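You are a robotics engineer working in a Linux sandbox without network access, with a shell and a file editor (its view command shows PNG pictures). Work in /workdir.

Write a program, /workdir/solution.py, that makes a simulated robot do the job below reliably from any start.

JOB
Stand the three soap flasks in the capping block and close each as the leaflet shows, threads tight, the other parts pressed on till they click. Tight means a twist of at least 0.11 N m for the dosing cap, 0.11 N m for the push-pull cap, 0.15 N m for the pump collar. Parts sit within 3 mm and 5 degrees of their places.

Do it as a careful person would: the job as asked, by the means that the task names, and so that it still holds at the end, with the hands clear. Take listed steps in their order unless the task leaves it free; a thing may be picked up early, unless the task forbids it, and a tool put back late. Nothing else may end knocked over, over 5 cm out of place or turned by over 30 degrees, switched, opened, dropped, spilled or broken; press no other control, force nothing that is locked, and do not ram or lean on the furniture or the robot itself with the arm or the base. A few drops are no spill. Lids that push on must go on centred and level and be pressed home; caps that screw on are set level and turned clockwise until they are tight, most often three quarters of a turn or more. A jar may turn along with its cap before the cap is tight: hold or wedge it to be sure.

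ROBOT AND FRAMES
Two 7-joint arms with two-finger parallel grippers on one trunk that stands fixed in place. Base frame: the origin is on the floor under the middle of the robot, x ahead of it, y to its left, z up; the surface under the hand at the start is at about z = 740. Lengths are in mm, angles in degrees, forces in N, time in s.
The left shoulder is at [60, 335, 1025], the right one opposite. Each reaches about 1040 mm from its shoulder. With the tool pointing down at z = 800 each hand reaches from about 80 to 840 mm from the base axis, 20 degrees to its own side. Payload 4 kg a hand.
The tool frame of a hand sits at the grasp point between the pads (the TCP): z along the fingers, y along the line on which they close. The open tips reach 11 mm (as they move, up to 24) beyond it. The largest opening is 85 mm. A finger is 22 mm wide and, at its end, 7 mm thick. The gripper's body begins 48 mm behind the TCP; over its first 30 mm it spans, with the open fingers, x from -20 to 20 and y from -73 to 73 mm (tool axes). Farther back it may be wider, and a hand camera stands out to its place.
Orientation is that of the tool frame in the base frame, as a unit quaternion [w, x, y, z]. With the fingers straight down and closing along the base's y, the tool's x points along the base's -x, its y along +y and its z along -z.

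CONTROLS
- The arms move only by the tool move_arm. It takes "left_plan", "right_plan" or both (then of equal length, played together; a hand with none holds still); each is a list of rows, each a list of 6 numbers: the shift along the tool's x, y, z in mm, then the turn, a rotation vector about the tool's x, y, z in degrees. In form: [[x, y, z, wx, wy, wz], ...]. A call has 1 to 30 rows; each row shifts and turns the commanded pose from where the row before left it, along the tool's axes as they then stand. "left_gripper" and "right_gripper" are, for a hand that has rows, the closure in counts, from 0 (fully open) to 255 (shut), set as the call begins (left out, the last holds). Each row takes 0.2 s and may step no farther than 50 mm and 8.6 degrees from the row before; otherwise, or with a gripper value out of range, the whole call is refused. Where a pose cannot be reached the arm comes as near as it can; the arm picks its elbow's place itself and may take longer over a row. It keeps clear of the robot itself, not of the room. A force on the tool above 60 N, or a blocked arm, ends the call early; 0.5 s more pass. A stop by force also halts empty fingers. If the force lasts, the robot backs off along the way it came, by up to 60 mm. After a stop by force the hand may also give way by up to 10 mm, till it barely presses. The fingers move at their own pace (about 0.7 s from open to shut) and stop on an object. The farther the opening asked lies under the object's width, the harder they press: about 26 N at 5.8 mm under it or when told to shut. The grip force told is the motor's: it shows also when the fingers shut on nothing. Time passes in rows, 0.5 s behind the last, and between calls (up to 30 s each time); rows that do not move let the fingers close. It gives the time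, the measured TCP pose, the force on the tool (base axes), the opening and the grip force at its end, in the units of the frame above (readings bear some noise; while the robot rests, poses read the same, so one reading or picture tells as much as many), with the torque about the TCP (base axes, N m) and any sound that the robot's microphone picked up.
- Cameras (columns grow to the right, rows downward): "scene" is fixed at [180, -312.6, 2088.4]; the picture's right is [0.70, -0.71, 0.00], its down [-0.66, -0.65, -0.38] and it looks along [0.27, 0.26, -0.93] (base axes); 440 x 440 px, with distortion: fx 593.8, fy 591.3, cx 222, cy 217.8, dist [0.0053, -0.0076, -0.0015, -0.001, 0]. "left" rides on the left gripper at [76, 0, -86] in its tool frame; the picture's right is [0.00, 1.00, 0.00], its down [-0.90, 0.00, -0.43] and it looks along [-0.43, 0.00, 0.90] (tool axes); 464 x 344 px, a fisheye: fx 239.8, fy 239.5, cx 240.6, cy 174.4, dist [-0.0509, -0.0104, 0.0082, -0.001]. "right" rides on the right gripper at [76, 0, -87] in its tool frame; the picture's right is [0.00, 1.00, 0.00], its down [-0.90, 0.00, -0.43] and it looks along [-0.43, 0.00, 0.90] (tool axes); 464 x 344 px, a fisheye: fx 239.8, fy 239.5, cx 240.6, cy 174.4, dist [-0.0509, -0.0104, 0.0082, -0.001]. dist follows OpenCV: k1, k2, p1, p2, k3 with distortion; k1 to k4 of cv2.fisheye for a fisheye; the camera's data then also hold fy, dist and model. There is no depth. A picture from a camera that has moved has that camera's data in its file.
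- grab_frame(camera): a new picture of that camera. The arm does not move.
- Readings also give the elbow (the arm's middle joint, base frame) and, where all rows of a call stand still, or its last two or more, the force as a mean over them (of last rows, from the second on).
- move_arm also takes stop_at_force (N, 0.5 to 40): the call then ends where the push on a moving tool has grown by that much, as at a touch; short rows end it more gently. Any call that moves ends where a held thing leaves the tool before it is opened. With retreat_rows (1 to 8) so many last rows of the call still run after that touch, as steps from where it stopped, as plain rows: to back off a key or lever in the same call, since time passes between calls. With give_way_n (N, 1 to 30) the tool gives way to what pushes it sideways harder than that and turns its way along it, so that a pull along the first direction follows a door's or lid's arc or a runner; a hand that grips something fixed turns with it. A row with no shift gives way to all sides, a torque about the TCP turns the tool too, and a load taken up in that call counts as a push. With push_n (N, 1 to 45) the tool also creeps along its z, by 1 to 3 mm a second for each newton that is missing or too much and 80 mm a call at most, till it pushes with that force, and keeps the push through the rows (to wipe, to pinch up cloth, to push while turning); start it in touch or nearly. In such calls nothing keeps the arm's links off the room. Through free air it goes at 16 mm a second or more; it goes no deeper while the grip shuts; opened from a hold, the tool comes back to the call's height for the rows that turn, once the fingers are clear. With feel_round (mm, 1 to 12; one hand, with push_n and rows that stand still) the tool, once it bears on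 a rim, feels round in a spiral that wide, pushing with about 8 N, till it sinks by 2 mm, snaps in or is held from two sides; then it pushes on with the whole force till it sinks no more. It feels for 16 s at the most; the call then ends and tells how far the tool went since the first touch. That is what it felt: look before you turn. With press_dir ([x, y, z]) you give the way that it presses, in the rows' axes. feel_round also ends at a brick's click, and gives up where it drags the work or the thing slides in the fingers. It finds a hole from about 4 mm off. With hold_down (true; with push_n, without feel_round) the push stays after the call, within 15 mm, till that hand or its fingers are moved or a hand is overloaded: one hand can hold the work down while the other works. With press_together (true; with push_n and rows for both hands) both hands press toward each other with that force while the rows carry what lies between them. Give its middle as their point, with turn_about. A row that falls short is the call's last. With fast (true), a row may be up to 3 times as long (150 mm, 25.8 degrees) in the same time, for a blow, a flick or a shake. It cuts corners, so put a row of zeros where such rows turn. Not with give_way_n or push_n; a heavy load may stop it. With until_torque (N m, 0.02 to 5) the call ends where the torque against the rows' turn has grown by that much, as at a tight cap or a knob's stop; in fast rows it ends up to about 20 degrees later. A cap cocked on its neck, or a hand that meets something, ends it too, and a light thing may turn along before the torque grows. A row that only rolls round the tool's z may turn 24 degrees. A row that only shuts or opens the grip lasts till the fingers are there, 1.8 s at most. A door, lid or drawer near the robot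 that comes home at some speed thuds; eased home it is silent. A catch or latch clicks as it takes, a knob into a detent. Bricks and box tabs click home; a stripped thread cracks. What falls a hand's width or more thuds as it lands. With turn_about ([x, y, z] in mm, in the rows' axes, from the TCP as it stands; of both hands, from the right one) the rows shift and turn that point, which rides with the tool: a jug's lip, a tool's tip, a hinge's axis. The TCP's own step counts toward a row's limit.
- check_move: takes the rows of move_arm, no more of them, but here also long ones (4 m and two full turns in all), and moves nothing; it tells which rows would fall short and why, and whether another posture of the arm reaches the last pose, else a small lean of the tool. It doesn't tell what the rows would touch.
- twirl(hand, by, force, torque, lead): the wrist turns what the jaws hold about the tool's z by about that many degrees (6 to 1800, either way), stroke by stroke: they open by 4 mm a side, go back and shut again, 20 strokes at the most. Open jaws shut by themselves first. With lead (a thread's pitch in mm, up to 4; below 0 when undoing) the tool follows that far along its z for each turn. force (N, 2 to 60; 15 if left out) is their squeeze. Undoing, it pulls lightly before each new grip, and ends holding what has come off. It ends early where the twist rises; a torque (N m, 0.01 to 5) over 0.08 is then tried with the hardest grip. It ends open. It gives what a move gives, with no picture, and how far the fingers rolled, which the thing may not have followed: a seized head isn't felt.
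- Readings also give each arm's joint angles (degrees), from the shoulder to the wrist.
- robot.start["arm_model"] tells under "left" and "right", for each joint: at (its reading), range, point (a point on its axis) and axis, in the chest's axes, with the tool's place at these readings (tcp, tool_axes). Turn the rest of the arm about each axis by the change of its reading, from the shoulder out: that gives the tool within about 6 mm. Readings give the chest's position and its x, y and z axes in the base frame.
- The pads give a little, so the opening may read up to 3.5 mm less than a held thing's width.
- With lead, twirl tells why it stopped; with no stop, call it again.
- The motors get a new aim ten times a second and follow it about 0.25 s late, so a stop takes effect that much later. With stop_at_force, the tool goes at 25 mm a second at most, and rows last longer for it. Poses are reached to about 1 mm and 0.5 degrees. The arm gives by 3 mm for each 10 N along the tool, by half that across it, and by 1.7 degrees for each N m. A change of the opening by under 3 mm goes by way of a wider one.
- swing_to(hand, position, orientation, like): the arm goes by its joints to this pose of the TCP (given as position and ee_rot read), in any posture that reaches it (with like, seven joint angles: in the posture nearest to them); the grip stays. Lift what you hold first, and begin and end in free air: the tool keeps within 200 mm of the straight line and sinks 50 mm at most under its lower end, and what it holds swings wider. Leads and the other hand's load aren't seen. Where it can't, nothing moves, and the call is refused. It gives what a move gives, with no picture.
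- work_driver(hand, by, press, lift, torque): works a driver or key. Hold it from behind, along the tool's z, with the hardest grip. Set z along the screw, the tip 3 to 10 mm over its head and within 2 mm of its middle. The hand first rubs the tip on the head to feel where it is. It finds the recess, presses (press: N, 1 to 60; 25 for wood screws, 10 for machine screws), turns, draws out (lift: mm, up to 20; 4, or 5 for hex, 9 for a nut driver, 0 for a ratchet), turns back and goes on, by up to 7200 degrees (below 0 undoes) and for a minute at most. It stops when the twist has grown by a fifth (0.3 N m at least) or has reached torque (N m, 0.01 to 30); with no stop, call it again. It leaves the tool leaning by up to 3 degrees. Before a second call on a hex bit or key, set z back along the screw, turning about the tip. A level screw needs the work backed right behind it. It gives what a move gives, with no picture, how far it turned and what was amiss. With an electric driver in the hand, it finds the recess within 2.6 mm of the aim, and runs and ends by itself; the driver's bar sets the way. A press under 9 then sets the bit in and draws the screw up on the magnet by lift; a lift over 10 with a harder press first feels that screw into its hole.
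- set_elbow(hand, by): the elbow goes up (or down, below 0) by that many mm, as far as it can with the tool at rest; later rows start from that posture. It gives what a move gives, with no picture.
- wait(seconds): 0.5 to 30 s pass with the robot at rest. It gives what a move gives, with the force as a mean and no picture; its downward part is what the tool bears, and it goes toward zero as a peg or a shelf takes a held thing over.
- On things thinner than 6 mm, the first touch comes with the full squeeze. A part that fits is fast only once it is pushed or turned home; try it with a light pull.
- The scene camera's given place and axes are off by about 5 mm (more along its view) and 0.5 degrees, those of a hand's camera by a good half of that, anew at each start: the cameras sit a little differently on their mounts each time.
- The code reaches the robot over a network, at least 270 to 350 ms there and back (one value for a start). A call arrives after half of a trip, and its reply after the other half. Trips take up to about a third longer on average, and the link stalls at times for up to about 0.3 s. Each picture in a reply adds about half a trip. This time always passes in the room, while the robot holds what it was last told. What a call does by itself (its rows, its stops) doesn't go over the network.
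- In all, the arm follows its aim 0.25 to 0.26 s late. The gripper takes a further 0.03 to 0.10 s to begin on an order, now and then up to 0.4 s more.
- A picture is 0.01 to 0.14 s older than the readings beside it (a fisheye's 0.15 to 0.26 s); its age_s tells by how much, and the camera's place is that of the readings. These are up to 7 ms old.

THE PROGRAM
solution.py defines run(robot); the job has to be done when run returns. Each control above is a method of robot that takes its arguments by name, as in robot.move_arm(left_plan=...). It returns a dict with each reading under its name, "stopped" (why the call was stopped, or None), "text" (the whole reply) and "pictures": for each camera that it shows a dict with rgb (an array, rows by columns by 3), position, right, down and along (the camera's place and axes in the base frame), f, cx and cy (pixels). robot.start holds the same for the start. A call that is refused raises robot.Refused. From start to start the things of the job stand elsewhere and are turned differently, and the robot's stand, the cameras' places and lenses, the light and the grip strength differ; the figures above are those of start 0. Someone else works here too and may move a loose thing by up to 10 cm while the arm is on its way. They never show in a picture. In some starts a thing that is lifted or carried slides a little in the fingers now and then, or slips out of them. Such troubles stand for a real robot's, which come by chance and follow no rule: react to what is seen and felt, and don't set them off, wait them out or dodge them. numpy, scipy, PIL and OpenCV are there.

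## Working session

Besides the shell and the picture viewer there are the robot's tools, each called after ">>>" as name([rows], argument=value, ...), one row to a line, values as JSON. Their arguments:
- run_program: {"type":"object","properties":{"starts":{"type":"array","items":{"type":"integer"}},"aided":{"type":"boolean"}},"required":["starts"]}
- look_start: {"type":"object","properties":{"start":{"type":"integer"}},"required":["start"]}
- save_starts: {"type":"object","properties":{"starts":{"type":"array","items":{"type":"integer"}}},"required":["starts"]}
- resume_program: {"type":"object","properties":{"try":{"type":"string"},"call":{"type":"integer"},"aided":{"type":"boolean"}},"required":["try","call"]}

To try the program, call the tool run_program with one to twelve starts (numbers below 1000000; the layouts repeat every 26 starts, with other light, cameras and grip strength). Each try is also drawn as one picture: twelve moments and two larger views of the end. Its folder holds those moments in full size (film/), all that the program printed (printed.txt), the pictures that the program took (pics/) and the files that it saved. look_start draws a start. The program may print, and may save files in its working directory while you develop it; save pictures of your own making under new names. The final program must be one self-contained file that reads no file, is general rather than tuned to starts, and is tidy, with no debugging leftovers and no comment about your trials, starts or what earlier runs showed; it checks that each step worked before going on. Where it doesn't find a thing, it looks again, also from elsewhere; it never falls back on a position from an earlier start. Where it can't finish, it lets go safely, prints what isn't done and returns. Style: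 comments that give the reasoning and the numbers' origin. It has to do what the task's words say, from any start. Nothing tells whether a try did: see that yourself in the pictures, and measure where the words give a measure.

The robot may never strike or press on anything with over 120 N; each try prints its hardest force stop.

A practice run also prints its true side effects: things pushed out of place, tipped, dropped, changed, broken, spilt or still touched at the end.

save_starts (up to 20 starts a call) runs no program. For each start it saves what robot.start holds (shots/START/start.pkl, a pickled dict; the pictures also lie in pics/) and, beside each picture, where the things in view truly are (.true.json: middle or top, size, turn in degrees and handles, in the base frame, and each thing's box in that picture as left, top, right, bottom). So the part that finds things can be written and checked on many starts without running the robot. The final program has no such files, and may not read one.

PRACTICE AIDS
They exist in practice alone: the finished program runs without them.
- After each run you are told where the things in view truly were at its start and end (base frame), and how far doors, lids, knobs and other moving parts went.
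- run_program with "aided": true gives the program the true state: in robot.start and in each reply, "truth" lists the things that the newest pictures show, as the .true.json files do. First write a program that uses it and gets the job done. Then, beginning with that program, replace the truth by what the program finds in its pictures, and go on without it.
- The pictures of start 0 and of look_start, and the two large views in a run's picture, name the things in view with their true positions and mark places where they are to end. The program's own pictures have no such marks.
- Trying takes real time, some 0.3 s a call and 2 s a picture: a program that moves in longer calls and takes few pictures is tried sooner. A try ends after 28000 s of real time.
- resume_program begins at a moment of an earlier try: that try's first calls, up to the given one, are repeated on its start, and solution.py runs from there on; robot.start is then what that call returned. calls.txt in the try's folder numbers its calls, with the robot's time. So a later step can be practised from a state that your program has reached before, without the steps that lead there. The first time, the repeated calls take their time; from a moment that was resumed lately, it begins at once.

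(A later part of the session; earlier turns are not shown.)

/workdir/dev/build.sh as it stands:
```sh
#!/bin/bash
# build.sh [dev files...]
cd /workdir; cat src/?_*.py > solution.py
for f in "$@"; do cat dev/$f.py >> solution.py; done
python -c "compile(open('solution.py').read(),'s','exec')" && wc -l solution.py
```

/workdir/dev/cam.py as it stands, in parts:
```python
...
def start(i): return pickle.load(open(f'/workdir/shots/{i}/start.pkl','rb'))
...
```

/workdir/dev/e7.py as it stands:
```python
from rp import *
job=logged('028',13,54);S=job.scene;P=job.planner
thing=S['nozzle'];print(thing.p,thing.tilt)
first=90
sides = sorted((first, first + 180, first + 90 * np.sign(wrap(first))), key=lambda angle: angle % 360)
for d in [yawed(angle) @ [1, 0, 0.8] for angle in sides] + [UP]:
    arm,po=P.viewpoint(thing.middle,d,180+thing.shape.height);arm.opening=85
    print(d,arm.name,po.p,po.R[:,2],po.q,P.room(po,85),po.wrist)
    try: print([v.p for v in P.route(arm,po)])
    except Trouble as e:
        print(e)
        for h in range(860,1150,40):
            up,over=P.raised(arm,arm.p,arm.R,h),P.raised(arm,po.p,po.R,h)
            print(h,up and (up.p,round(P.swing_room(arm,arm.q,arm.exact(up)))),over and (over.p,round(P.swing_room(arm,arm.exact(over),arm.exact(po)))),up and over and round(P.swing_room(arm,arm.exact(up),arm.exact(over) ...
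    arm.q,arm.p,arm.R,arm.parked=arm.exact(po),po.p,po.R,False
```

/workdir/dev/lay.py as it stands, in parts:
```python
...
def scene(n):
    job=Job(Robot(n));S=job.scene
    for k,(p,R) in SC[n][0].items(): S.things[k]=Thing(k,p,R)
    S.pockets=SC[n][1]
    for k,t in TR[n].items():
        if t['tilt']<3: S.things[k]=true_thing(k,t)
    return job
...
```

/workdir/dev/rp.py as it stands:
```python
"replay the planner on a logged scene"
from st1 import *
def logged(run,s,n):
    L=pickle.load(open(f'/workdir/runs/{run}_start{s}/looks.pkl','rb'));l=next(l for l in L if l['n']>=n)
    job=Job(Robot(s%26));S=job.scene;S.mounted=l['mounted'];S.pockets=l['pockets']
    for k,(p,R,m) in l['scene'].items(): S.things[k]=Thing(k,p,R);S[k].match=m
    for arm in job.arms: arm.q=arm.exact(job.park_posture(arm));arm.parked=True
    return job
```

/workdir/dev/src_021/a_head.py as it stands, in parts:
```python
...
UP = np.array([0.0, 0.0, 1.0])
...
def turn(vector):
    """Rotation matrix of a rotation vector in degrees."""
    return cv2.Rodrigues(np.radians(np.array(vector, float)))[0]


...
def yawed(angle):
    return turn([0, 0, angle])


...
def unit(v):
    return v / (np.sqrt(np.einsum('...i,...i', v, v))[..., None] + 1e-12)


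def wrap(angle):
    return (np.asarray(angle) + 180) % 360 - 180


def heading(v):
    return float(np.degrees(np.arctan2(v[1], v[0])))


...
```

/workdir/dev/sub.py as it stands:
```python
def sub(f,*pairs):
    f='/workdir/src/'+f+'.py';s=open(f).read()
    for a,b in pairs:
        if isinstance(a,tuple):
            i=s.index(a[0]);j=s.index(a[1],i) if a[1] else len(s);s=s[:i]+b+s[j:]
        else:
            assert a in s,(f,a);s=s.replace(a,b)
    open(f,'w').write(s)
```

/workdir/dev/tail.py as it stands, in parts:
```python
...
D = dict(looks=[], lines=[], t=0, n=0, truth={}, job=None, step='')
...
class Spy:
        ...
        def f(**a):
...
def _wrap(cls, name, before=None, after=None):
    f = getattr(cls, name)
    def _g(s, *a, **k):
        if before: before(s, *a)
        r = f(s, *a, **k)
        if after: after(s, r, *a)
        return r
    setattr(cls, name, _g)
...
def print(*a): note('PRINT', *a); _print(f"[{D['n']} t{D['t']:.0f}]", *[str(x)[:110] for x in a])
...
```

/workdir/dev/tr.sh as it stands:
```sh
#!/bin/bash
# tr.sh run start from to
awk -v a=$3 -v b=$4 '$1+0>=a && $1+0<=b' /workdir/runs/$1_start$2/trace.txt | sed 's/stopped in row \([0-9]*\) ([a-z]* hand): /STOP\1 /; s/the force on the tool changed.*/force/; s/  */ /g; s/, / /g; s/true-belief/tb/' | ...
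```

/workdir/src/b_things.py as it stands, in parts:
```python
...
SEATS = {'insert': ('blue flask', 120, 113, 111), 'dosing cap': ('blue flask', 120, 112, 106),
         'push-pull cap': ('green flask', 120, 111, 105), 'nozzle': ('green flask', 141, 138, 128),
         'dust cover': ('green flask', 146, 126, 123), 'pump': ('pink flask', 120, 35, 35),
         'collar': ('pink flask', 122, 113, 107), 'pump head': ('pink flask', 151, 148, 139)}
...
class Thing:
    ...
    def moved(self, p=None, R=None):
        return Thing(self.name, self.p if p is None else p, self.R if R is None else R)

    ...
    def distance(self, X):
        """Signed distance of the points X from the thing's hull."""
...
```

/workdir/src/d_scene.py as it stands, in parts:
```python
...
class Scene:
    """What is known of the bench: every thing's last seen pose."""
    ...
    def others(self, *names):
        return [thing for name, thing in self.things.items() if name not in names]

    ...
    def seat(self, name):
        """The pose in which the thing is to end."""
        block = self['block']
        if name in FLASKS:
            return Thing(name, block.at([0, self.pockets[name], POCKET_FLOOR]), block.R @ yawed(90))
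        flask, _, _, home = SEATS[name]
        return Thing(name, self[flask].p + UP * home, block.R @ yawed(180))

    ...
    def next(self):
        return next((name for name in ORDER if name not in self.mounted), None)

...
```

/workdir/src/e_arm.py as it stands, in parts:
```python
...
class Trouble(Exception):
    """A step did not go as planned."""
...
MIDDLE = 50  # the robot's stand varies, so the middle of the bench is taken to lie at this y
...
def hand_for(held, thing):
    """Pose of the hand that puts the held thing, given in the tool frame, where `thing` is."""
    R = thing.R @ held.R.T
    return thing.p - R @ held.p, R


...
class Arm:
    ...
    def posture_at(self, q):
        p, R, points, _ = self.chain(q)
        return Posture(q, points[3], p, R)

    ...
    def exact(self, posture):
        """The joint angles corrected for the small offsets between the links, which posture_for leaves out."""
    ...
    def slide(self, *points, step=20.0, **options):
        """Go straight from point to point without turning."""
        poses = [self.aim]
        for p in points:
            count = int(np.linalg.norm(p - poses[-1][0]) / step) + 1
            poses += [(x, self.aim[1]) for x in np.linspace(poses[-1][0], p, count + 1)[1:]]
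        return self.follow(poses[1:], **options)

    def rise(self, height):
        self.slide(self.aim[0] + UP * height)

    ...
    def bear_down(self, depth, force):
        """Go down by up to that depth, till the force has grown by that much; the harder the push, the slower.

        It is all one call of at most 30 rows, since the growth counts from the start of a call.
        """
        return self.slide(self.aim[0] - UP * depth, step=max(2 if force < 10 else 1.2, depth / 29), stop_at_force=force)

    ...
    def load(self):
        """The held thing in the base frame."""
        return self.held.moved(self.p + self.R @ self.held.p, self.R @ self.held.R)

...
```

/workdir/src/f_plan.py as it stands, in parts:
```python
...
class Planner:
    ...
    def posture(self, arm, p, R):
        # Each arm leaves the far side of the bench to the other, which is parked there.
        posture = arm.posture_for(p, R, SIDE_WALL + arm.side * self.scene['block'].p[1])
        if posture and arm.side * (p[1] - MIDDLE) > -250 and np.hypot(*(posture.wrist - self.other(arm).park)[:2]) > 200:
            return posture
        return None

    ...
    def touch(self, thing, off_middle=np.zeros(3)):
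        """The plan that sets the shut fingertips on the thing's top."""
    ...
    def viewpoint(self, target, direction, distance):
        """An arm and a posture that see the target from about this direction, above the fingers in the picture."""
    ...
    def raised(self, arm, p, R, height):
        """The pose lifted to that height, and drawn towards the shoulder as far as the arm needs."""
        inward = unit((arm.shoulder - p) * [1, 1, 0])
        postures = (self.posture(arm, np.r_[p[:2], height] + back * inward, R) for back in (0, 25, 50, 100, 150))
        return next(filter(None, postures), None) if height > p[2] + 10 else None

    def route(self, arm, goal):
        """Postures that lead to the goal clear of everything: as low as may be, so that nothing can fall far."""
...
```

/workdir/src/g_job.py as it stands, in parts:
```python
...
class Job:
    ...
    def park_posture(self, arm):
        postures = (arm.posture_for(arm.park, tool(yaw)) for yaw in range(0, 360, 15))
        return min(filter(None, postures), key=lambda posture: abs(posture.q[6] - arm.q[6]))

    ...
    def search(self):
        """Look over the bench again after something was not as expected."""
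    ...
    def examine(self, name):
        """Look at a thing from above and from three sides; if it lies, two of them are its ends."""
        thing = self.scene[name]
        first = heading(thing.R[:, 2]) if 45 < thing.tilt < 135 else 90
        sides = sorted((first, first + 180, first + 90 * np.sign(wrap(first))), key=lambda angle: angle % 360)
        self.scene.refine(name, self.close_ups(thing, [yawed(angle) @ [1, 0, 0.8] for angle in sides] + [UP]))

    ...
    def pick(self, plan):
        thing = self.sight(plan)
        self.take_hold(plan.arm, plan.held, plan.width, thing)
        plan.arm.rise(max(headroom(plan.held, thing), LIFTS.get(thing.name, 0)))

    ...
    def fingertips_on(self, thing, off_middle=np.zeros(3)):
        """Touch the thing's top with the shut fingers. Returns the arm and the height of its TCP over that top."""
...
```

>>> run_program(starts=[0,5,11,18], aided=true)

```text
start 0: the program ran to its end; ended at 474 s after 194 calls; force stops 0; side effects: none; picture: runs/029_start0/film.png
truly, at the start (base frame, mm): laundry soap flask middle [619.0, 311.0, 800.0], turned -8.0 degrees; dish soap flask middle [510.0, 414.0, 800.0], turned -93.0 degrees; hand soap flask middle [706.0, 233.0, 800.0], turned -177.0 degrees; pump body middle [701.0, -259.0, 811.0], turned -90.0 degrees; pouring insert middle [708.0, 84.0, 753.0], turned -89.0 degrees; dosing cap middle [800.0, -216.0, 760.0], turned 60.0 degrees; push-pull cap middle [363.0, -44.0, 758.0], turned -80.0 degrees; push-pull nozzle middle [457.0, 15.0, 749.0], turned -148.0 degrees; dust cover middle [471.0, 100.0, 754.0], turned -159.0 degrees; pump collar middle [591.0, -338.0, 749.0], turned 144.0 degrees; pump head middle [559.0, -267.0, 762.0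], turned -105.0 degrees; closure board middle [633.0, -197.0, 789.0], turned -90.0 degrees
truly, at the end (base frame, mm): laundry soap flask middle [619.0, 311.0, 800.0], turned -8.0 degrees; dish soap flask middle [510.0, 414.0, 800.0], turned -93.0 degrees; hand soap flask middle [611.0, 15.0, 808.0], turned 90.0 degrees; pump body middle [611.0, 15.0, 841.0], turned -47.0 degrees; pouring insert middle [708.0, 84.0, 753.0], turned -89.0 degrees; dosing cap middle [800.0, -216.0, 760.0], turned 60.0 degrees; push-pull cap middle [363.0, -44.0, 758.0], turned -80.0 degrees; push-pull nozzle middle [457.0, 15.0, 749.0], turned -148.0 degrees; dust cover middle [471.0, 100.0, 754.0], turned -159.0 degrees; pump collar middle [611.0, 15.0, 864.0], turned -41.0 degrees; pump head middle [602.0, 15.0, 899.0], turned -90.0 degrees; closure board middle [632.0, -197.0, 789.0], turned -90.0 degrees
[71 t204] ASKEW collar 15.6
[73 t206] collar: test
[86 t244] PERCH collar [(0.5, 0), (0.7, 18)] true tilt 17 [0.5 0.7 0.9]
[159 t422] ASKEW pump head 6.1
[194 t474] The three flasks stand in the block and are closed.

start 5: the program ran to its end; ended at 578 s after 202 calls; force stops 0; side effects: none; picture: runs/029_start5/film.png
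truly, at the start (base frame, mm): laundry soap flask middle [672.0, 270.0, 800.0], turned -123.0 degrees; dish soap flask middle [714.0, 442.0, 800.0], turned -149.0 degrees; hand soap flask middle [421.0, 321.0, 800.0], turned -145.0 degrees; pump body middle [746.0, -318.0, 811.0], turned -93.0 degrees; pouring insert middle [579.0, 114.0, 753.0], turned -112.0 degrees; dosing cap middle [587.0, -334.0, 770.0], turned 110.0 degrees; push-pull cap middle [895.0, -388.0, 758.0], turned -26.0 degrees; push-pull nozzle middle [928.0, -202.0, 749.0], turned 176.0 degrees; dust cover middle [583.0, 18.0, 754.0], turned -16.0 degrees; pump collar middle [485.0, -289.0, 749.0], turned -147.0 degrees; pump head middle [638.0, -112.0, 752.0], turned -123.0 degrees; closure board middle [681.0, -253.0, 789.0], turned -93.0 degrees
truly, at the end (base frame, mm): laundry soap flask middle [672.0, 270.0, 800.0], turned -123.0 degrees; dish soap flask middle [661.0, 50.0, 808.0], turned -91.0 degrees; hand soap flask middle [421.0, 321.0, 800.0], turned -145.0 degrees; pump body middle [746.0, -318.0, 811.0], turned -93.0 degrees; pouring insert middle [579.0, 114.0, 753.0], turned -112.0 degrees; dosing cap middle [587.0, -334.0, 770.0], turned 110.0 degrees; push-pull cap middle [661.0, 50.0, 871.0], turned -97.0 degrees; dust cover middle [661.0, 50.0, 886.0], turned 41.0 degrees; pump collar middle [485.0, -289.0, 749.0], turned -147.0 degrees; pump head middle [638.0, -112.0, 752.0], turned -123.0 degrees; closure board middle [681.0, -253.0, 789.0], turned -93.0 degrees
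[96 t302] nozzle: there is no clear way for the arm
[158 t468] ASKEW dust cover 8.8
[165 t480] dust cover: the fingertips do not feel the dust cover
[176 t525] PERCH dust cover [(0.72, 0), (0.73, 3)] true tilt 0 [-0.2 -0.4  0.9]
[202 t578] The three flasks stand in the block and are closed.

start 11: the program ran to its end; ended at 470 s after 168 calls; force stops 0; side effects: none; picture: runs/029_start11/film.png
truly, at the start (base frame, mm): laundry soap flask middle [675.0, 203.0, 800.0], turned -51.0 degrees; dish soap flask middle [522.0, 204.0, 800.0], turned -152.0 degrees; hand soap flask middle [556.0, 378.0, 800.0], turned -71.0 degrees; pump body middle [691.0, -347.0, 811.0], turned -86.0 degrees; pouring insert middle [466.0, -356.0, 753.0], turned -165.0 degrees; dosing cap middle [832.0, -463.0, 760.0], turned -137.0 degrees; push-pull cap middle [444.0, -49.0, 758.0], turned 91.0 degrees; push-pull nozzle middle [424.0, -413.0, 749.0], turned 154.0 degrees; dust cover middle [827.0, -330.0, 754.0], turned 98.0 degrees; pump collar middle [489.0, 9.0, 749.0], turned -64.0 degrees; pump head middle [612.0, -193.0, 762.0], turned -122.0 degrees; closure board middle [619.0, -289.0, 789.0], turned -86.0 degrees
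truly, at the end (base frame, mm): laundry soap flask middle [611.0, 85.0, 808.0], turned -90.0 degrees; dish soap flask middle [522.0, 204.0, 800.0], turned -152.0 degrees; hand soap flask middle [556.0, 378.0, 800.0], turned -71.0 degrees; pump body middle [691.0, -347.0, 811.0], turned -86.0 degrees; pouring insert middle [611.0, 85.0, 873.0], turned -90.0 degrees; dosing cap middle [611.0, 85.0, 874.0], turned 64.0 degrees; push-pull cap middle [444.0, -49.0, 758.0], turned 91.0 degrees; push-pull nozzle middle [424.0, -413.0, 749.0], turned 154.0 degrees; dust cover middle [827.0, -330.0, 754.0], turned 98.0 degrees; pump collar middle [489.0, 9.0, 749.0], turned -64.0 degrees; pump head middle [612.0, -193.0, 762.0], turned -122.0 degrees; closure board middle [619.0, -289.0, 789.0], turned -86.0 degrees
[69 t224] ASKEW insert 3.1
[92 t273] ASKEW dosing cap 13.4
[94 t276] dosing cap: test
[106 t315] PERCH dosing cap [(0.76, 0), (0.91, 13)] true tilt 14 [-0.9  0.4  2.1]
[168 t470] The three flasks stand in the block and are closed.

start 18: the program ran to its end; ended at 689 s after 225 calls; force stops 0; side effects: none; picture: runs/029_start18/film.png
truly, at the start (base frame, mm): laundry soap flask middle [560.0, 263.0, 800.0], turned -35.0 degrees; dish soap flask middle [691.0, 344.0, 800.0], turned -132.0 degrees; hand soap flask middle [508.0, 70.0, 800.0], turned -121.0 degrees; pump body middle [751.0, -309.0, 811.0], turned -90.0 degrees; pouring insert middle [728.0, -13.0, 753.0], turned 162.0 degrees; dosing cap middle [688.0, -391.0, 757.0], turned 13.0 degrees; push-pull cap middle [617.0, -344.0, 768.0], turned 60.0 degrees; push-pull nozzle middle [735.0, -63.0, 749.0], turned 179.0 degrees; dust cover middle [505.0, 6.0, 754.0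], turned -158.0 degrees; pump collar middle [400.0, -58.0, 749.0], turned -60.0 degrees; pump head middle [919.0, -333.0, 752.0], turned 176.0 degrees; closure board middle [683.0, -247.0, 789.0], turned -90.0 degrees
truly, at the end (base frame, mm): laundry soap flask middle [560.0, 263.0, 800.0], turned -35.0 degrees; dish soap flask middle [660.0, 51.0, 808.0], turned -92.0 degrees; hand soap flask middle [508.0, 70.0, 800.0], turned -121.0 degrees; pump body middle [751.0, -309.0, 811.0], turned -90.0 degrees; pouring insert middle [482.0, -79.0, 753.0], turned 164.0 degrees; dosing cap middle [688.0, -391.0, 757.0], turned 13.0 degrees; push-pull cap middle [660.0, 51.0, 871.0], turned 18.0 degrees; push-pull nozzle middle [561.0, -60.0, 749.0], turned -176.0 degrees; dust cover middle [505.0, 6.0, 754.0], turned -158.0 degrees; pump collar middle [400.0, -58.0, 749.0], turned -60.0 degrees; pump head middle [919.0, -333.0, 752.0], turned 176.0 degrees; closure board middle [683.0, -247.0, 789.0], turned -90.0 degrees
[92 t284] ASKEW push-pull cap 17.4
[94 t287] push-pull cap: test
[106 t324] PERCH push-pull cap [(0.87, 0), (0.87, 1)] true tilt 0 [-0.5  0.4  0.3]
[162 t493] push-pull cap: the push-pull cap does not get tight
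[174 t531] PERCH push-pull cap [(0.88, 0), (0.89, 2)] true tilt 0 [-0.7  0.4  0.4]
[195 t592] push-pull cap: the push-pull cap does not get tight
[204 t627] PERCH push-pull cap [(0.89, 0), (0.89, 1)] true tilt 0 [-0.4  0.5  0.6]
[225 t689] push-pull cap: the push-pull cap does not get tight
[225 t689] Not done: push-pull cap, nozzle, dust cover, pump, collar, pump head.
```

```bash
cd /workdir/dev; ./tr.sh 029 18 118 166 160 | grep -v "TRACK\|overview" | head -70
```

```text
127 t386 == MOUNT push-pull cap
128 t390 . mo l set_opening<travel 1 [400.1 450.2 1069.9] e [ 0.1 0.2 -0.1] F [0.4 0.6 0.4] Tz 0.03 w 41.8 0.0 
129 t393 . sw l travel<regrip 0 [660.7 51.7 942.4] e [ 0.2 0.3 -0.6] F [0.5 0.3 0.2] Tz -0.02 w 41.8 0.1 
130 t395 . sw l take_hold<regrip 0 [660.2 51.6 927.2] e [-0.3 0.2 -0.8] F [0.5 -0.8 0.3] Tz -0.03 w 41.8 0.2 
131 t398 . mo l take_hold<regrip 11 [660.3 50.6 885.3] e [-0.2 -0.8 -1.1] F [0.4 -0.2 0.3] Tz 0.0 w 41.8 0.1 
132 t399 . mo l set_opening<grip 1 [660.5 50.9 886.3] e [ 0. -0.5 -0.1] F [-0.5 -1.7 -0.2] Tz -0.04 w 30.5 21.5 
133 t405 . mo l twist<screw 24 [660.0 51.1 886.2] e [-0.4 -0.7 2. ] F [-0.5 -0.5 4.8] Tz 0.01 w 30.5 21.9 
133 t405 TWIST 193
134 t406 . mo l set_opening<release 1 [659.8 50.9 886.1] e [-0.6 -0.9 1.9] F [0.4 0.1 0.2] Tz 0.02 w 42.0 0.0 
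135 t412 . mo l regrip<screw 25 [660.2 48.6 884.2] e [ 0.6 -0.1 -0. ] F [0.2 -0.4 -0.3] Tz 0.01 w 42.0 0.0 
136 t413 . sw l regrip<screw 0 [660.2 50.2 884.3] e [ 0.4 -0.1 0.1] F [-1.0 0.9 -0.3] Tz -0.02 w 42.0 0.1 
137 t415 . mo l set_opening<grip 1 [660.1 50.1 884.2] e [ 0.3 -0.2 -0. ] F [0.4 0.7 -0.8] Tz 0.0 w 30.3 21.8 
138 t420 . mo l twist<screw 24 [660.1 51.3 884.0] e [-0.3 1.3 1.9] F [-0.3 0.8 3.3] Tz 0.0 w 30.3 21.9 
138 t420 TWIST 192
139 t422 . mo l set_opening<release 1 [659.7 50.0 881.8] e [-0.7 0. -0.3] F [-0.3 0.5 0.6] Tz -0.02 w 42.8 0.0 
140 t428 . mo l regrip<screw 25 [658.5 52.2 881.7] e [-1.1 -0.3 -0.4] F [0.2 0.7 -0.1] Tz 0.02 w 42.8 0.0 
141 t429 . sw l regrip<screw 0 [659.9 51.5 881.6] e [-0.2 0.2 -0.5] F [-0.5 0.1 0.3] Tz -0.01 w 42.8 0.0 
142 t430 . mo l set_opening<grip 1 [659.9 51.2 882.1] e [-0.2 -0.1 -0. ] F [-0.5 -0.8 0.1] Tz 0.06 w 30.2 21.8 
143 t436 . mo l twist<screw 24 [659.9 50.7 882.2] e [0.2 0.1 2.2] F [1.1 -1.5 3.1] Tz -0.01 w 30.2 21.9 
143 t436 TWIST 192
144 t437 . mo l set_opening<release 1 [659.9 51.8 879.4] e [ 0.2 1.2 -0.6] F [0.8 -0.6 0.2] Tz -0.01 w 42.3 0.0 
145 t443 . mo l regrip<screw 25 [659.8 51.3 879.4] e [-0.4 0.2 -0.6] F [0.7 0.4 -0.2] Tz -0.03 w 42.3 0.1 
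146 t444 . sw l regrip<screw 0 [659.9 51.2 880.2] e [-0.1 0.3 -0.2] F [-0.1 0.1 0.7] Tz 0.01 w 42.3 0.0 
147 t446 . mo l set_opening<grip 1 [659.9 51.2 880.4] e [-0.1 0.3 0. ] F [0.7 0.5 0.1] Tz -0.03 w 29.9 21.4 
148 t451 . mo l twist<screw 24 [660.1 51.2 880.3] e [0. 0.4 2.1] F [-0.8 -0.2 4.8] Tz 0.02 w 29.9 21.4 
148 t451 TWIST 192
149 t453 . mo l set_opening<release 1 [659.8 51.3 880.1] e [-0.3 0.5 1.9] F [0.3 0.4 -0.1] Tz 0.01 w 42.9 0.0 
150 t459 . mo l regrip<screw 25 [659.9 52.2 878.0] e [-0.2 -0.1 -0.2] F [-0.6 0.2 0.5] Tz 0.0 w 42.9 0.1 
151 t460 . sw l regrip<screw 0 [659.9 51.4 879.9] e [-0.3 -0.1 -0.5] F [-0.6 0.8 -0.5] Tz -0.01 w 42.9 0.0 
152 t461 . mo l set_opening<grip 1 [659.9 51.4 880.0] e [-0.3 -0.1 -0.4] F [0.5 0.1 0.7] Tz 0.0 w 30.3 21.2 
153 t467 . mo l twist<screw 24 [660.1 51.1 880.0] e [ 0.4 -0.5 1.8] F [0.5 -0.9 3.8] Tz 0.0 w 30.3 22.0 
153 t467 TWIST 192
154 t468 . mo l set_opening<release 1 [660.2 52.0 877.5] e [ 0.5 0.4 -0.7] F [0.8 0.5 -0.3] Tz -0.05 w 42.8 0.0 
155 t474 . mo l regrip<screw 25 [661.1 49.2 878.5] e [ 0.4 -1.2 0.3] F [0.7 -0.6 -0.9] Tz 0.01 w 42.8 0.0 
156 t475 . sw l regrip<screw 0 [660.3 51.2 880.3] e [ 0.1 0.2 -0.1] F [-0.7 -0.3 -0.5] Tz -0.02 w 42.8 0.1 
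157 t477 . mo l set_opening<grip 1 [660.3 51.1 880.2] e [ 0.1 0.1 -0.2] F [0.3 0.9 0.7] Tz 0.04 w 30.2 21.9 
158 t482 . mo l twist<screw 24 [660.3 51.2 880.2] e [-0.3 0.5 2. ] F [-0.5 -0.1 4.9] Tz 0.01 w 30.2 21.6 
158 t482 TWIST 192
159 t484 . mo l set_opening<release 1 [660.1 51.3 879.9] e [-0.5 0.6 1.7] F [0.4 0.2 -0.4] Tz 0.03 w 42.5 0.0 
160 t490 . mo l regrip<screw 25 [660.8 52.0 877.9] e [ 0.8 0.1 -0.3] F [0.3 0.3 -0.6] Tz -0.04 w 42.5 0.1 
161 t491 . sw l regrip<screw 0 [660.1 51.5 880.4] e [-0.3 0.1 0. ] F [-0.3 0.2 0.0] Tz 0.01 w 42.5 0.1 
162 t493 . mo l set_opening<grip 1 [660.3 51.6 880.3] e [-0.1 0.2 -0.1] F [-0.1 0.1 0.7] Tz -0.01 w 30.3 21.7 
162 t493 PRINT push-pull cap: the push-pull cap does not get tight
163 t494 . mo l set_opening<release 1 [660.3 51.6 880.4] e [-0.1 0.2 0. ] F [0.0 0.3 0.0] Tz 0.05 w 41.9 0.1 
164 t496 . mo l rise<let_go 3 [660.1 51.5 937.2] e [-0.3 0.1 0.2] F [0.2 -0.4 0.2] Tz -0.01 w 41.9 0.1 
165 t497 . mo l set_opening<travel 1 [660.0 51.2 936.9] e [-0.4 -0.2 -0.1] F [0.7 0.1 0.0] Tz 0.04 w 85.2 0.1 
166 t500 . sw l travel<close_ups 0 [660.2 106.8 989.0] e [-0.1 0.2 0.1] F [0.7 -0.5 -0.1] Tz 0.02 w 85.2 0.0 
```

```bash
cd /workdir/dev; grep "LOOK close_ups push\|ASKEW" ../runs/029_start18/trace.txt | cut -c1-140 | sed -n '5,20p'; ./tr.sh 029 18 88 95 160; grep -h "TWIST\|twist<screw" ../runs/028_start18/trace.txt | sed -n '9,20p' | cut -c1-150
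```

```text
106 t324 LOOK close_ups push-pull cap true-belief [  0.9   1.7 -18. ] tool [-7.3 -1.8 16.4] tilt 0 yaw 91.0 foot 853.0
167 t500 LOOK close_ups push-pull cap true-belief [-0.3 -0.5  0.1] tool [-0.4 -0.3  0.2] tilt 0 yaw 18.0 foot 853.0
169 t512 LOOK close_ups push-pull cap true-belief [-0.3 -0.5  0.1] tool [ 0.2 -0.5 -0.3] tilt 0 yaw 18.0 foot 853.0
172 t526 LOOK close_ups push-pull cap true-belief [-0.3 -0.5  0.1] tool [ 0.3  0.3 -0.4] tilt 0 yaw 18.0 foot 853.0
174 t531 LOOK close_ups push-pull cap true-belief [-0.3 -0.5  0.1] tool [-0.1  0.5 -0.2] tilt 0 yaw 18.0 foot 853.0
197 t596 LOOK close_ups push-pull cap true-belief [ 0.7 -0.4 -0.4] tool [-0.1  0.7  0.6] tilt 0 yaw 18.0 foot 853.0
199 t608 LOOK close_ups push-pull cap true-belief [ 0.7 -0.4 -0.4] tool [-0.3 -0.4  0.7] tilt 0 yaw 18.0 foot 853.0
202 t622 LOOK close_ups push-pull cap true-belief [ 0.7 -0.4 -0.4] tool [ 0.6 -0.7  0. ] tilt 0 yaw 18.0 foot 853.0
204 t627 LOOK close_ups push-pull cap true-belief [ 0.7 -0.4 -0.4] tool [0.3 0.6 0.6] tilt 0 yaw 18.0 foot 853.0
88 t275 . mo r rise<pick 3 [613.3 -342.4 836.0] e [-0.5 0.4 0.7] F [0.1 0.6 0.5] Tz 0.01 w 30.0 22.0 
89 t277 . sw r travel<mount 0 [613.0 -342.6 940.4] e [-0.3 -0.2 0.4] F [-0.4 0.2 -0.2] Tz 0.02 w 30.0 21.7 
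90 t281 . sw r travel<mount 0 [657.8 54.7 926.5] e [-0.3 0.4 0.3] F [-0.1 0.6 -0.6] Tz -0.03 w 30.0 21.9 
91 t282 . sw r mount<<lambda> 0 [658.1 53.9 907.0] e [ 0. -0.4 0.8] F [0.4 0.6 -0.5] Tz 0.0 w 30.0 22.4 
92 t284 . mo r bear_down<mount 14 [658.2 55.0 898.6] e [ 0.1 0.7 19.4] F [0.1 0.5 0.8] Tz 0.0 w 30.0 21.5 STOP7 force
92 t284 PRINT ASKEW push-pull cap 17.4
93 t286 . mo r set_opening<release 1 [658.2 55.0 898.4] e [ 0. 0. -0.2] F [0.6 0.9 0.1] Tz -0.02 w 49.8 0.0 
94 t287 . mo r rise<let_go 3 [657.9 54.0 955.8] e [-0.3 -1. 0.5] F [0.5 0.4 0.6] Tz -0.02 w 49.8 0.0 
94 t287 PRINT push-pull cap: test
95 t292 . sw r park<travel 0 [399.8 -350.5 1070.2] e [-0.2 -0.5 0.2] F [-0.2 0.0 -0.4] Tz -0.02 w 49.8 0.2 
270 t737 TWIST 24
279 t766  . mo l twist<screw 24 [660.1, 50.6, 883.8] e [ 0.7  0.2 -0.2] F [0.3, -0.7, 0.8] Tz 0.04 w 30.0 21.7   
279 t766 TWIST 192
284 t780  . mo l twist<screw 24 [659.7, 50.3, 881.7] e [-0.6 -0.4 -0.1] F [0.4, -0.1, 0.5] Tz 0.0 w 30.0 21.8   
284 t780 TWIST 192
289 t794  . mo l twist<screw 24 [658.5, 50.2, 880.8] e [-0.3  0.3  1.1] F [0.8, 0.3, 0.5] Tz -0.01 w 30.3 21.8  stopped in row 17 (left hand): the tor
289 t794 TWIST 128
294 t802  . mo l twist<screw 4 [658.7, 49.9, 880.7] e [ 0.2 -0.3 -0.1] F [0.2, 0.2, 0.8] Tz 0.0 w 30.3 22.4   
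```

```bash
cd /workdir/dev; cat > e.py <<'E'
from sub import sub
sub('f_plan',
("""            for height, ends in product((960""","""            # Where the wrist would flip on the way straight up, the shoulder alone can lift the arm.
            for height, lift in ((940, 12), (1060, 24)):
                ends = [[self.raised(arm, p, R, height), arm.posture_at(q - lift * np.eye(7)[1])]
                        for p, R, q in ((arm.p, arm.R, arm.q), (goal.p, goal.R, arm.exact(goal)))]
                yield from ([*vias, goal] for vias in product(*ends) if all(vias))
            for height, ends in product((960"""),
("for height, ends in product((960, 1040, 1120), (False, True)):","for height, R in product((960, 1040, 1120), (arm.R, goal.R)):"),
("goal.R if ends else arm.R)","R)"),
)
sub('g_job',
("""    def fingertips_on(self, thing, off_middle=np.zeros(3)):
        \"\"\"Touch the thing's top with the shut fingers. Returns the arm and the height of its TCP over that top.\"\"\"
""","""    def fingertips_on(self, thing, depth, off_middle=np.zeros(3)):
        \"\"\"Touch the thing's top, which may lie lower by that depth, with the shut fingers. Returns the arm and the height felt.\"\"\"
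"""),
("arm.bear_down(22, 3)","arm.bear_down(22 + depth, 3)"),
("return arm, touch.p[2] - plan.pick.thing.top","return arm, plan.pick.thing.top + arm.p[2] - touch.p[2]"),
("self.fingertips_on(thing, unit(shift)","self.fingertips_on(thing, 0, unit(shift)"),
(("        seat = self.scene.seat(name)\n        part = self.scene[name] = seat","    # ---- turning"),
'''        seat, (_, miss, rest, home) = self.scene.seat(name), SEATS[name]
        part = self.scene[name] = Thing(name, seat.p + UP * (miss - home), yawed(heading(self.scene[name].R[:, 0])))
        arm, top = self.fingertips_on(part, miss - home)
        spot, level = arm.p, top - seat.top < rest - home + 6
        # The arm gives by up to 1 mm for each newton, partly sideways, so each stage takes back the last one's drift.
        for _ in range(12 if level else 0):
            if arm.slide(arm.aim[0] + (spot - arm.p) * [1, 1, 0] - UP * 4, step=2.5) or arm.clicked or arm.force[2] > 36:
                break
        arm.slide(spot + UP * 25)
        if level and not arm.clicked:  # it may have been home already; if it is not, it stands 3 mm proud or more
            arm, top = self.fingertips_on(part, miss - home)
            arm.rise(25)
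            arm.clicked = abs(top - seat.top) < 1.5
        if not arm.clicked:
            raise Trouble(f'the {name} does not click')
        return arm

'''),
("while self.turned < 1000:","while self.turned < 800:  # the threads are one and a half turns long"),
("""        raise Trouble(f'the {name} does not get tight')""","""        self.scene.mounted.remove(name)  # it has missed the thread, so it lifts off
        raise Trouble(f'the {name} does not get tight')"""),
)
E
python e.py; python e7.py | grep -c "no clear"; grep -h "travel<set_on" ../runs/028_start*/trace.txt | python -c "
import sys,re,numpy as np
R=[(float(re.search(r' w ([\d.]+)',l)[1]),float(re.search(r'F \[.*?, .*?, (.*?)\]',l)[1])) for l in sys.stdin]
R=np.array(R);f=(R[:,0]>33.3)&(R[:,0]<35)|(R[:,0]>48);print(R[f,1].mean(),R[f,1].std(),f.sum(),R[~f,1].mean())"
cat > x6.py <<'E'


# ======== experiment: caps set on crooked
PINK, BLUE, GREEN = ['pink flask', 'pump', 'collar'], ['blue flask', 'insert', 'dosing cap'], ['green flask', 'push-pull cap']
CASES = {493.5: (PINK, {'collar': 8}), 538.5: (GREEN, {'push-pull cap': 8}), 432.4: (BLUE, {'dosing cap': 7}), 447.3: (GREEN, {'push-pull cap': 4}), 438.5: (GREEN, {'push-pull cap': 12})}
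_set_on = Job.set_on
def _askew(job, arm, seat):
    if seat.name not in D['todo']: return _set_on(job, arm, seat)
    a = D['todo'].pop(seat.name)
    bad = seat.moved(R=turn([a, 0, 0]) @ seat.R)
    p, R = hand_for(arm.held, bad); arm.held = Thing(seat.name, (seat.p - p) @ R, R.T @ seat.R)
    _reach = job.reach
    _set_on(job, arm, seat); print('CROOKED', seat.name, a, round(arm.load().p[2] - seat.p[2], 1))
Job.set_on = _askew
_wrap(Scene, 'perched', None, lambda S, r, views, name: print('PERCH', name, [(round(x.match, 2), round(x.tilt)) for x in S.debug], 'true tilt', D['seen'].get(name, {}).get('tilt'), r.middle - D['seen'].get(name, {}).get('centre', 0)))
_wrap(Job, 'undo', lambda job, *a: print('UNDO', job.turned), lambda job, r, *a: print('UNDONE', job.turned, job.scene.mounted))
_wrap(Job, 'screw', None, lambda job, r, arm, name: (print('TIGHT', job.turned), job.examine(name)))
Scene.next = property(lambda S: next((n for n in D['steps'] if n not in S.mounted), None))
_do0, _mount0 = Job.do, Job.mount
def _do(job):
    x = job.arms[0].robot.start['left_position'][0]
    steps, todo = CASES[min(CASES, key=lambda k: abs(k - x))]; D['steps'], D['todo'] = steps, dict(todo)
    _do0(job)
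Job.do = _do
Job.mount = lambda job, name: name in D['steps'] and _mount0(job, name)
PATIENCE = 3
E
./build.sh tail x6
```

```text
2
-1.8224999999999998 0.48398734487587586 40 -0.11351351351351352
2129 solution.py
```

>>> run_program(starts=[0,5,11,18,2], aided=true)

```text
start 0: the program ran to its end; ended at 296 s after 111 calls; force stops 0; side effects: none; picture: runs/030_start0/film.png
truly, at the start (base frame, mm): laundry soap flask middle [619.0, 311.0, 800.0], turned -8.0 degrees; dish soap flask middle [510.0, 414.0, 800.0], turned -93.0 degrees; hand soap flask middle [706.0, 233.0, 800.0], turned -177.0 degrees; pump body middle [701.0, -259.0, 811.0], turned -90.0 degrees; pouring insert middle [708.0, 84.0, 753.0], turned -89.0 degrees; dosing cap middle [800.0, -216.0, 760.0], turned 60.0 degrees; push-pull cap middle [363.0, -44.0, 758.0], turned -80.0 degrees; push-pull nozzle middle [457.0, 15.0, 749.0], turned -148.0 degrees; dust cover middle [471.0, 100.0, 754.0], turned -159.0 degrees; pump collar middle [591.0, -338.0, 749.0], turned 144.0 degrees; pump head middle [559.0, -267.0, 762.0], turned -105.0 degrees; closure board middle [633.0, -197.0, 789.0], turned -90.0 degrees
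truly, at the end (base frame, mm): laundry soap flask middle [619.0, 311.0, 800.0], turned -8.0 degrees; dish soap flask middle [510.0, 414.0, 800.0], turned -93.0 degrees; hand soap flask middle [610.0, 16.0, 808.0], turned 91.0 degrees; pump body middle [610.0, 14.0, 841.0], turned -47.0 degrees; pouring insert middle [708.0, 84.0, 753.0], turned -89.0 degrees; dosing cap middle [800.0, -216.0, 760.0], turned 60.0 degrees; push-pull cap middle [363.0, -44.0, 758.0], turned -80.0 degrees; push-pull nozzle middle [457.0, 15.0, 749.0], turned -148.0 degrees; dust cover middle [471.0, 100.0, 754.0], turned -159.0 degrees; pump collar middle [610.0, 12.0, 879.0], turned -178.0 degrees; pump head middle [559.0, -267.0, 762.0], turned -105.0 degrees; closure board middle [633.0, -197.0, 789.0], turned -90.0 degrees
[104 t281] collar: the collar would not go on
[105 t282] collar: there is no place to set the collar down
[106 t283] collar: there is no place to set the collar down
[111 t296] Not done: collar, pump head.

start 5: the program ran to its end; ended at 328 s after 98 calls; force stops 0; side effects: none; picture: runs/030_start5/film.png
truly, at the start (base frame, mm): laundry soap flask middle [672.0, 270.0, 800.0], turned -123.0 degrees; dish soap flask middle [714.0, 442.0, 800.0], turned -149.0 degrees; hand soap flask middle [421.0, 321.0, 800.0], turned -145.0 degrees; pump body middle [746.0, -318.0, 811.0], turned -93.0 degrees; pouring insert middle [579.0, 114.0, 753.0], turned -112.0 degrees; dosing cap middle [587.0, -334.0, 770.0], turned 110.0 degrees; push-pull cap middle [895.0, -388.0, 758.0], turned -26.0 degrees; push-pull nozzle middle [928.0, -202.0, 749.0], turned 176.0 degrees; dust cover middle [583.0, 18.0, 754.0], turned -16.0 degrees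; pump collar middle [485.0, -289.0, 749.0], turned -147.0 degrees; pump head middle [638.0, -112.0, 752.0], turned -123.0 degrees; closure board middle [681.0, -253.0, 789.0], turned -93.0 degrees
truly, at the end (base frame, mm): laundry soap flask middle [672.0, 270.0, 800.0], turned -123.0 degrees; dish soap flask middle [660.0, 51.0, 808.0], turned -91.0 degrees; hand soap flask middle [421.0, 321.0, 800.0], turned -145.0 degrees; pump body middle [746.0, -318.0, 811.0], turned -93.0 degrees; pouring insert middle [579.0, 114.0, 753.0], turned -112.0 degrees; dosing cap middle [587.0, -334.0, 770.0], turned 110.0 degrees; push-pull cap middle [660.0, 51.0, 871.0], turned -124.0 degrees; push-pull nozzle middle [928.0, -202.0, 749.0], turned 176.0 degrees; dust cover middle [583.0, 18.0, 754.0], turned -16.0 degrees; pump collar middle [485.0, -289.0, 749.0], turned -147.0 degrees; pump head middle [638.0, -112.0, 752.0], turned -123.0 degrees; closure board middle [681.0, -253.0, 789.0], turned -93.0 degrees
[59 t204] CROOKED push-pull cap 8 7.3
[86 t280] TIGHT 567.6987223930374
[97 t320] PERCH push-pull cap [(0.93, 0), (0.93, 1)] true tilt 0 [-0.6 -0.4  0.6]
[98 t328] The three flasks stand in the block and are closed.

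start 11: the program ran to its end; ended at 364 s after 123 calls; force stops 0; side effects: none; picture: runs/030_start11/film.png
truly, at the start (base frame, mm): laundry soap flask middle [675.0, 203.0, 800.0], turned -51.0 degrees; dish soap flask middle [522.0, 204.0, 800.0], turned -152.0 degrees; hand soap flask middle [556.0, 378.0, 800.0], turned -71.0 degrees; pump body middle [691.0, -347.0, 811.0], turned -86.0 degrees; pouring insert middle [466.0, -356.0, 753.0], turned -165.0 degrees; dosing cap middle [832.0, -463.0, 760.0], turned -137.0 degrees; push-pull cap middle [444.0, -49.0, 758.0], turned 91.0 degrees; push-pull nozzle middle [424.0, -413.0, 749.0], turned 154.0 degrees; dust cover middle [827.0, -330.0, 754.0], turned 98.0 degrees; pump collar middle [489.0, 9.0, 749.0], turned -64.0 degrees; pump head middle [612.0, -193.0, 762.0], turned -122.0 degrees; closure board middle [619.0, -289.0, 789.0], turned -86.0 degrees
truly, at the end (base frame, mm): laundry soap flask middle [610.0, 86.0, 808.0], turned -90.0 degrees; dish soap flask middle [522.0, 204.0, 800.0], turned -152.0 degrees; hand soap flask middle [556.0, 378.0, 800.0], turned -71.0 degrees; pump body middle [691.0, -347.0, 811.0], turned -86.0 degrees; dosing cap middle [610.0, 86.0, 874.0], turned 25.0 degrees; push-pull cap middle [444.0, -49.0, 758.0], turned 91.0 degrees; push-pull nozzle middle [424.0, -413.0, 749.0], turned 154.0 degrees; dust cover middle [827.0, -330.0, 754.0], turned 98.0 degrees; pump collar middle [489.0, 9.0, 749.0], turned -64.0 degrees; pump head middle [612.0, -193.0, 762.0], turned -122.0 degrees; closure board middle [619.0, -289.0, 789.0], turned -86.0 degrees
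[84 t252] CROOKED dosing cap 7 7.2
[111 t326] TIGHT 617.2460873801691
[122 t359] PERCH dosing cap [(0.92, 0), (0.93, 2)] true tilt 0 [-0.6 -0.5  1.4]
[123 t364] The three flasks stand in the block and are closed.

start 18: the program ran to its end; ended at 390 s after 132 calls; force stops 0; side effects: none; picture: runs/030_start18/film.png
truly, at the start (base frame, mm): laundry soap flask middle [560.0, 263.0, 800.0], turned -35.0 degrees; dish soap flask middle [691.0, 344.0, 800.0], turned -132.0 degrees; hand soap flask middle [508.0, 70.0, 800.0], turned -121.0 degrees; pump body middle [751.0, -309.0, 811.0], turned -90.0 degrees; pouring insert middle [728.0, -13.0, 753.0], turned 162.0 degrees; dosing cap middle [688.0, -391.0, 757.0], turned 13.0 degrees; push-pull cap middle [617.0, -344.0, 768.0], turned 60.0 degrees; push-pull nozzle middle [735.0, -63.0, 749.0], turned 179.0 degrees; dust cover middle [505.0, 6.0, 754.0], turned -158.0 degrees; pump collar middle [400.0, -58.0, 749.0], turned -60.0 degrees; pump head middle [919.0, -333.0, 752.0], turned 176.0 degrees; closure board middle [683.0, -247.0, 789.0], turned -90.0 degrees
truly, at the end (base frame, mm): laundry soap flask middle [560.0, 263.0, 800.0], turned -35.0 degrees; dish soap flask middle [661.0, 51.0, 808.0], turned -90.0 degrees; hand soap flask middle [508.0, 70.0, 800.0], turned -121.0 degrees; pump body middle [751.0, -309.0, 811.0], turned -90.0 degrees; pouring insert middle [481.0, -79.0, 753.0], turned 154.0 degrees; dosing cap middle [688.0, -391.0, 757.0], turned 13.0 degrees; push-pull cap middle [661.0, 51.0, 871.0], turned -77.0 degrees; push-pull nozzle middle [521.0, -140.0, 749.0], turned 166.0 degrees; dust cover middle [505.0, 6.0, 754.0], turned -158.0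 degrees; pump collar middle [400.0, -58.0, 749.0], turned -60.0 degrees; pump head middle [919.0, -333.0, 752.0], turned 176.0 degrees; closure board middle [683.0, -247.0, 789.0], turned -90.0 degrees
[93 t286] CROOKED push-pull cap 4 7.1
[120 t351] TIGHT 543.0510222399619
[131 t383] PERCH push-pull cap [(0.9, 0), (0.9, 1)] true tilt 0 [-1.2 -0.1  0.8]
[132 t390] The three flasks stand in the block and are closed.

start 2: the program ran to its end; ended at 261 s after 92 calls; force stops 0; side effects: none; picture: runs/030_start2/film.png
truly, at the start (base frame, mm): laundry soap flask middle [758.0, 361.0, 800.0], turned -147.0 degrees; dish soap flask middle [698.0, 189.0, 800.0], turned 116.0 degrees; hand soap flask middle [621.0, 321.0, 800.0], turned -78.0 degrees; pump body middle [701.0, -359.0, 811.0], turned -90.0 degrees; pouring insert middle [491.0, -368.0, 753.0], turned -46.0 degrees; dosing cap middle [699.0, -121.0, 760.0], turned 37.0 degrees; push-pull cap middle [653.0, -484.0, 758.0], turned 162.0 degrees; push-pull nozzle middle [486.0, -297.0, 749.0], turned 99.0 degrees; dust cover middle [466.0, -60.0, 754.0], turned -56.0 degrees; pump collar middle [856.0, -193.0, 749.0], turned 6.0 degrees; pump head middle [606.0, -351.0, 762.0], turned 104.0 degrees; closure board middle [633.0, -297.0, 789.0], turned -90.0 degrees
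truly, at the end (base frame, mm): laundry soap flask middle [758.0, 361.0, 800.0], turned -147.0 degrees; dish soap flask middle [610.0, 1.0, 808.0], turned 90.0 degrees; hand soap flask middle [621.0, 321.0, 800.0], turned -78.0 degrees; pump body middle [701.0, -359.0, 811.0], turned -90.0 degrees; pouring insert middle [491.0, -368.0, 753.0], turned -46.0 degrees; dosing cap middle [699.0, -121.0, 760.0], turned 37.0 degrees; push-pull cap middle [610.0, 1.0, 871.0], turned 34.0 degrees; push-pull nozzle middle [486.0, -297.0, 749.0], turned 99.0 degrees; dust cover middle [466.0, -60.0, 754.0], turned -56.0 degrees; pump collar middle [856.0, -193.0, 749.0], turned 6.0 degrees; pump head middle [606.0, -351.0, 762.0], turned 104.0 degrees; closure board middle [633.0, -297.0, 789.0], turned -90.0 degrees
[53 t148] CROOKED push-pull cap 12 9.4
[79 t222] TIGHT 583.6653906229608
[91 t254] PERCH push-pull cap [(0.95, 0), (0.95, 1)] true tilt 0 [-0.1 -0.4  0.8]
[92 t261] The three flasks stand in the block and are closed.
```

```bash
cd /workdir/dev; cat >> e7.py <<'E'
E
sed -i 's/^        for h in range(860,1150,40):/        q0,q1=arm.q,arm.exact(po);print(q0,q1)\n        for L in (12,24,36):\n            a,b=q0-L*np.eye(7)[1],q1-L*np.eye(7)[1];print(L,arm.posture_at(a).p,arm.posture_at(b).p,[round(P.swing_room(arm,*x)) for x in ((q0,a),(a,b),(b,q1))],[round(P.room(arm.posture_at(a+u*(b-a)),85)) for u in np.linspace(0,1,9)])\n        for h in ():/' e7.py; python e7.py
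```

```text
[ 792.4 -326.8  749.5] 0.0001149554774695279
[0.  1.  0.8] right [ 807.8 -335.7  871.5] [ 0.2 -0.1 -1. ] [  3.7  67.2  10.6  25.2  -4.8  79.3 150.2] 45.170044038948866 [ 761.3 -308.8 1176.5]
[array([ 807.8, -335.7,  871.5])]
[-1.   0.   0.8] right [ 693.1 -353.4  808.7] [ 0.7  0.2 -0.7] [ -1.4  47.   13.7 110.3  52.5 -32.5 -36.2] 23.462293782313566 [ 481.6 -410.1 1027.7]
there is no clear way for the arm
[  3.7  67.   10.6  25.5  -4.8  79.3 150.3] [ -1.5  46.7  13.7 110.5  52.8 -32.4 -36.3]
12 [ 823.4 -334.7 1029.9] [ 724.2 -354.2  945.2] [25, -51, 3] [81, 42, 14, -11, -27, -30, -25, 1, 24]
24 [ 805.7 -335.8 1188.2] [ 726.2 -354.3 1085.1] [25, -51, 3] [79, 41, 13, -12, -28, -30, -25, 1, 24]
36 [ 755.6 -339.1 1339.3] [ 699.1 -353.6 1222.4] [25, -51, 3] [76, 39, 11, -14, -29, -31, -24, 2, 26]
[-0.  -1.   0.8] right [ 715.7 -347.3  840.8] [ 0.4  0.1 -0.9] [  2.7  44.9  14.   86.5 -37.8  30.7  50. ] 38.16256365097072 [ 589.3 -381.2 1121.5]
there is no clear way for the arm
[ -1.5  46.7  13.7 110.5  52.8 -32.4 -36.3] [  2.6  44.5  14.   86.9 -37.8  30.7  50.2]
12 [ 724.2 -354.2  945.2] [ 739.6 -346.3  980.9] [3, -67, 16] [24, 8, -22, -41, -48, -40, -19, 14, 51]
24 [ 726.2 -354.3 1085.1] [ 733.9 -346.5 1122.9] [3, -68, 17] [24, 8, -22, -41, -48, -40, -20, 14, 49]
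36 [ 699.1 -353.6 1222.4] [ 698.9 -348.1 1260.6] [3, -68, 17] [26, 8, -22, -41, -48, -41, -21, 12, 45]
[0. 0. 1.] right [ 759.5 -359.6  863. ] [ 0.1  0.1 -1. ] [ -1.   62.4  11.   37.1 -14.   78.1  53.5] 33.19422437005205 [ 740.5 -378.7 1171.5]
[array([ 715.7, -347.3,  900. ]), array([ 759.5, -359.6,  863. ])]
```

```bash
cd /workdir/dev; cat > e.py <<'E'
from sub import sub
sub('f_plan',
(("            # Where the wrist would flip on the way straight up","        best = -12"),
"""            # Where a wall is in the way of the wrist's turn, the hand turns over the middle of the bench. The
            # shoulder alone lifts it at both ends, since the wrist might flip on the way straight up.
            for lift, y in product((12, 24), (150, 0)):
                up, over = (arm.posture_at(q - lift * np.eye(7)[1]) for q in (arm.q, arm.exact(goal)))
                turns = [self.posture(arm, np.array([500, MIDDLE + y * arm.side, 1020]), R) for R in (arm.R, goal.R)]
                for vias in (turns[:1], turns[1:], turns):
                    yield [up, *filter(None, vias), over, goal]

"""))
E
python e.py; cat > e8.py <<'E'
"rate of 'no clear way' between the viewpoints of examine, for things put at random places"
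from rp import *
from multiprocessing import Pool
def one(a):
    run,s=a;job=logged(run,s,60);S=job.scene;P=job.planner;rng=np.random.default_rng(s);out=[]
    for k in range(8):
        while True:
            p=np.r_[rng.uniform(380,930),S['block'].p[1]+rng.choice([-1,1])*rng.uniform(250,540),740]
            if min(t.distance(p+UP*10) for t in S.others('nozzle'))>25: break
        thing=S['nozzle']=Thing('nozzle',p);first=rng.uniform(-180,180)
        for arm in job.arms: po=job.park_posture(arm);arm.q,arm.p,arm.R,arm.parked=arm.exact(po),po.p,po.R,True
        sides = sorted((first, first + 180, first + 90 * np.sign(wrap(first))), key=lambda angle: angle % 360)
        for d in [yawed(angle) @ [1, 0, 0.8] for angle in sides] + [UP,None]:
            try:
                if d is None: po=job.park_posture(arm)
                else: arm,po=P.viewpoint(thing.middle,d,180+thing.shape.height);arm.opening=85
            except Trouble: out.append(('noview',p));continue
            try: out.append((len(P.route(arm,po)),p))
            except Trouble: out.append(('noway',p))
            arm.q,arm.p,arm.R,arm.parked=arm.exact(po),po.p,po.R,False
    return out
if __name__=='__main__':
    from collections import Counter
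    R=sum(Pool(2).map(one,[('027',s) for s in (4,7,8,10,13,14,16,17)]),[])
    print(Counter(r[0] for r in R));print([(r[0],r[1][:2].round().tolist()) for r in R if isinstance(r[0],str)])
E
time python e8.py
```

```text
Counter({1: 257, 2: 45, 3: 15, 4: 3})
[]
real	0m29.208s
user	0m55.711s
sys	0m0.270s
```

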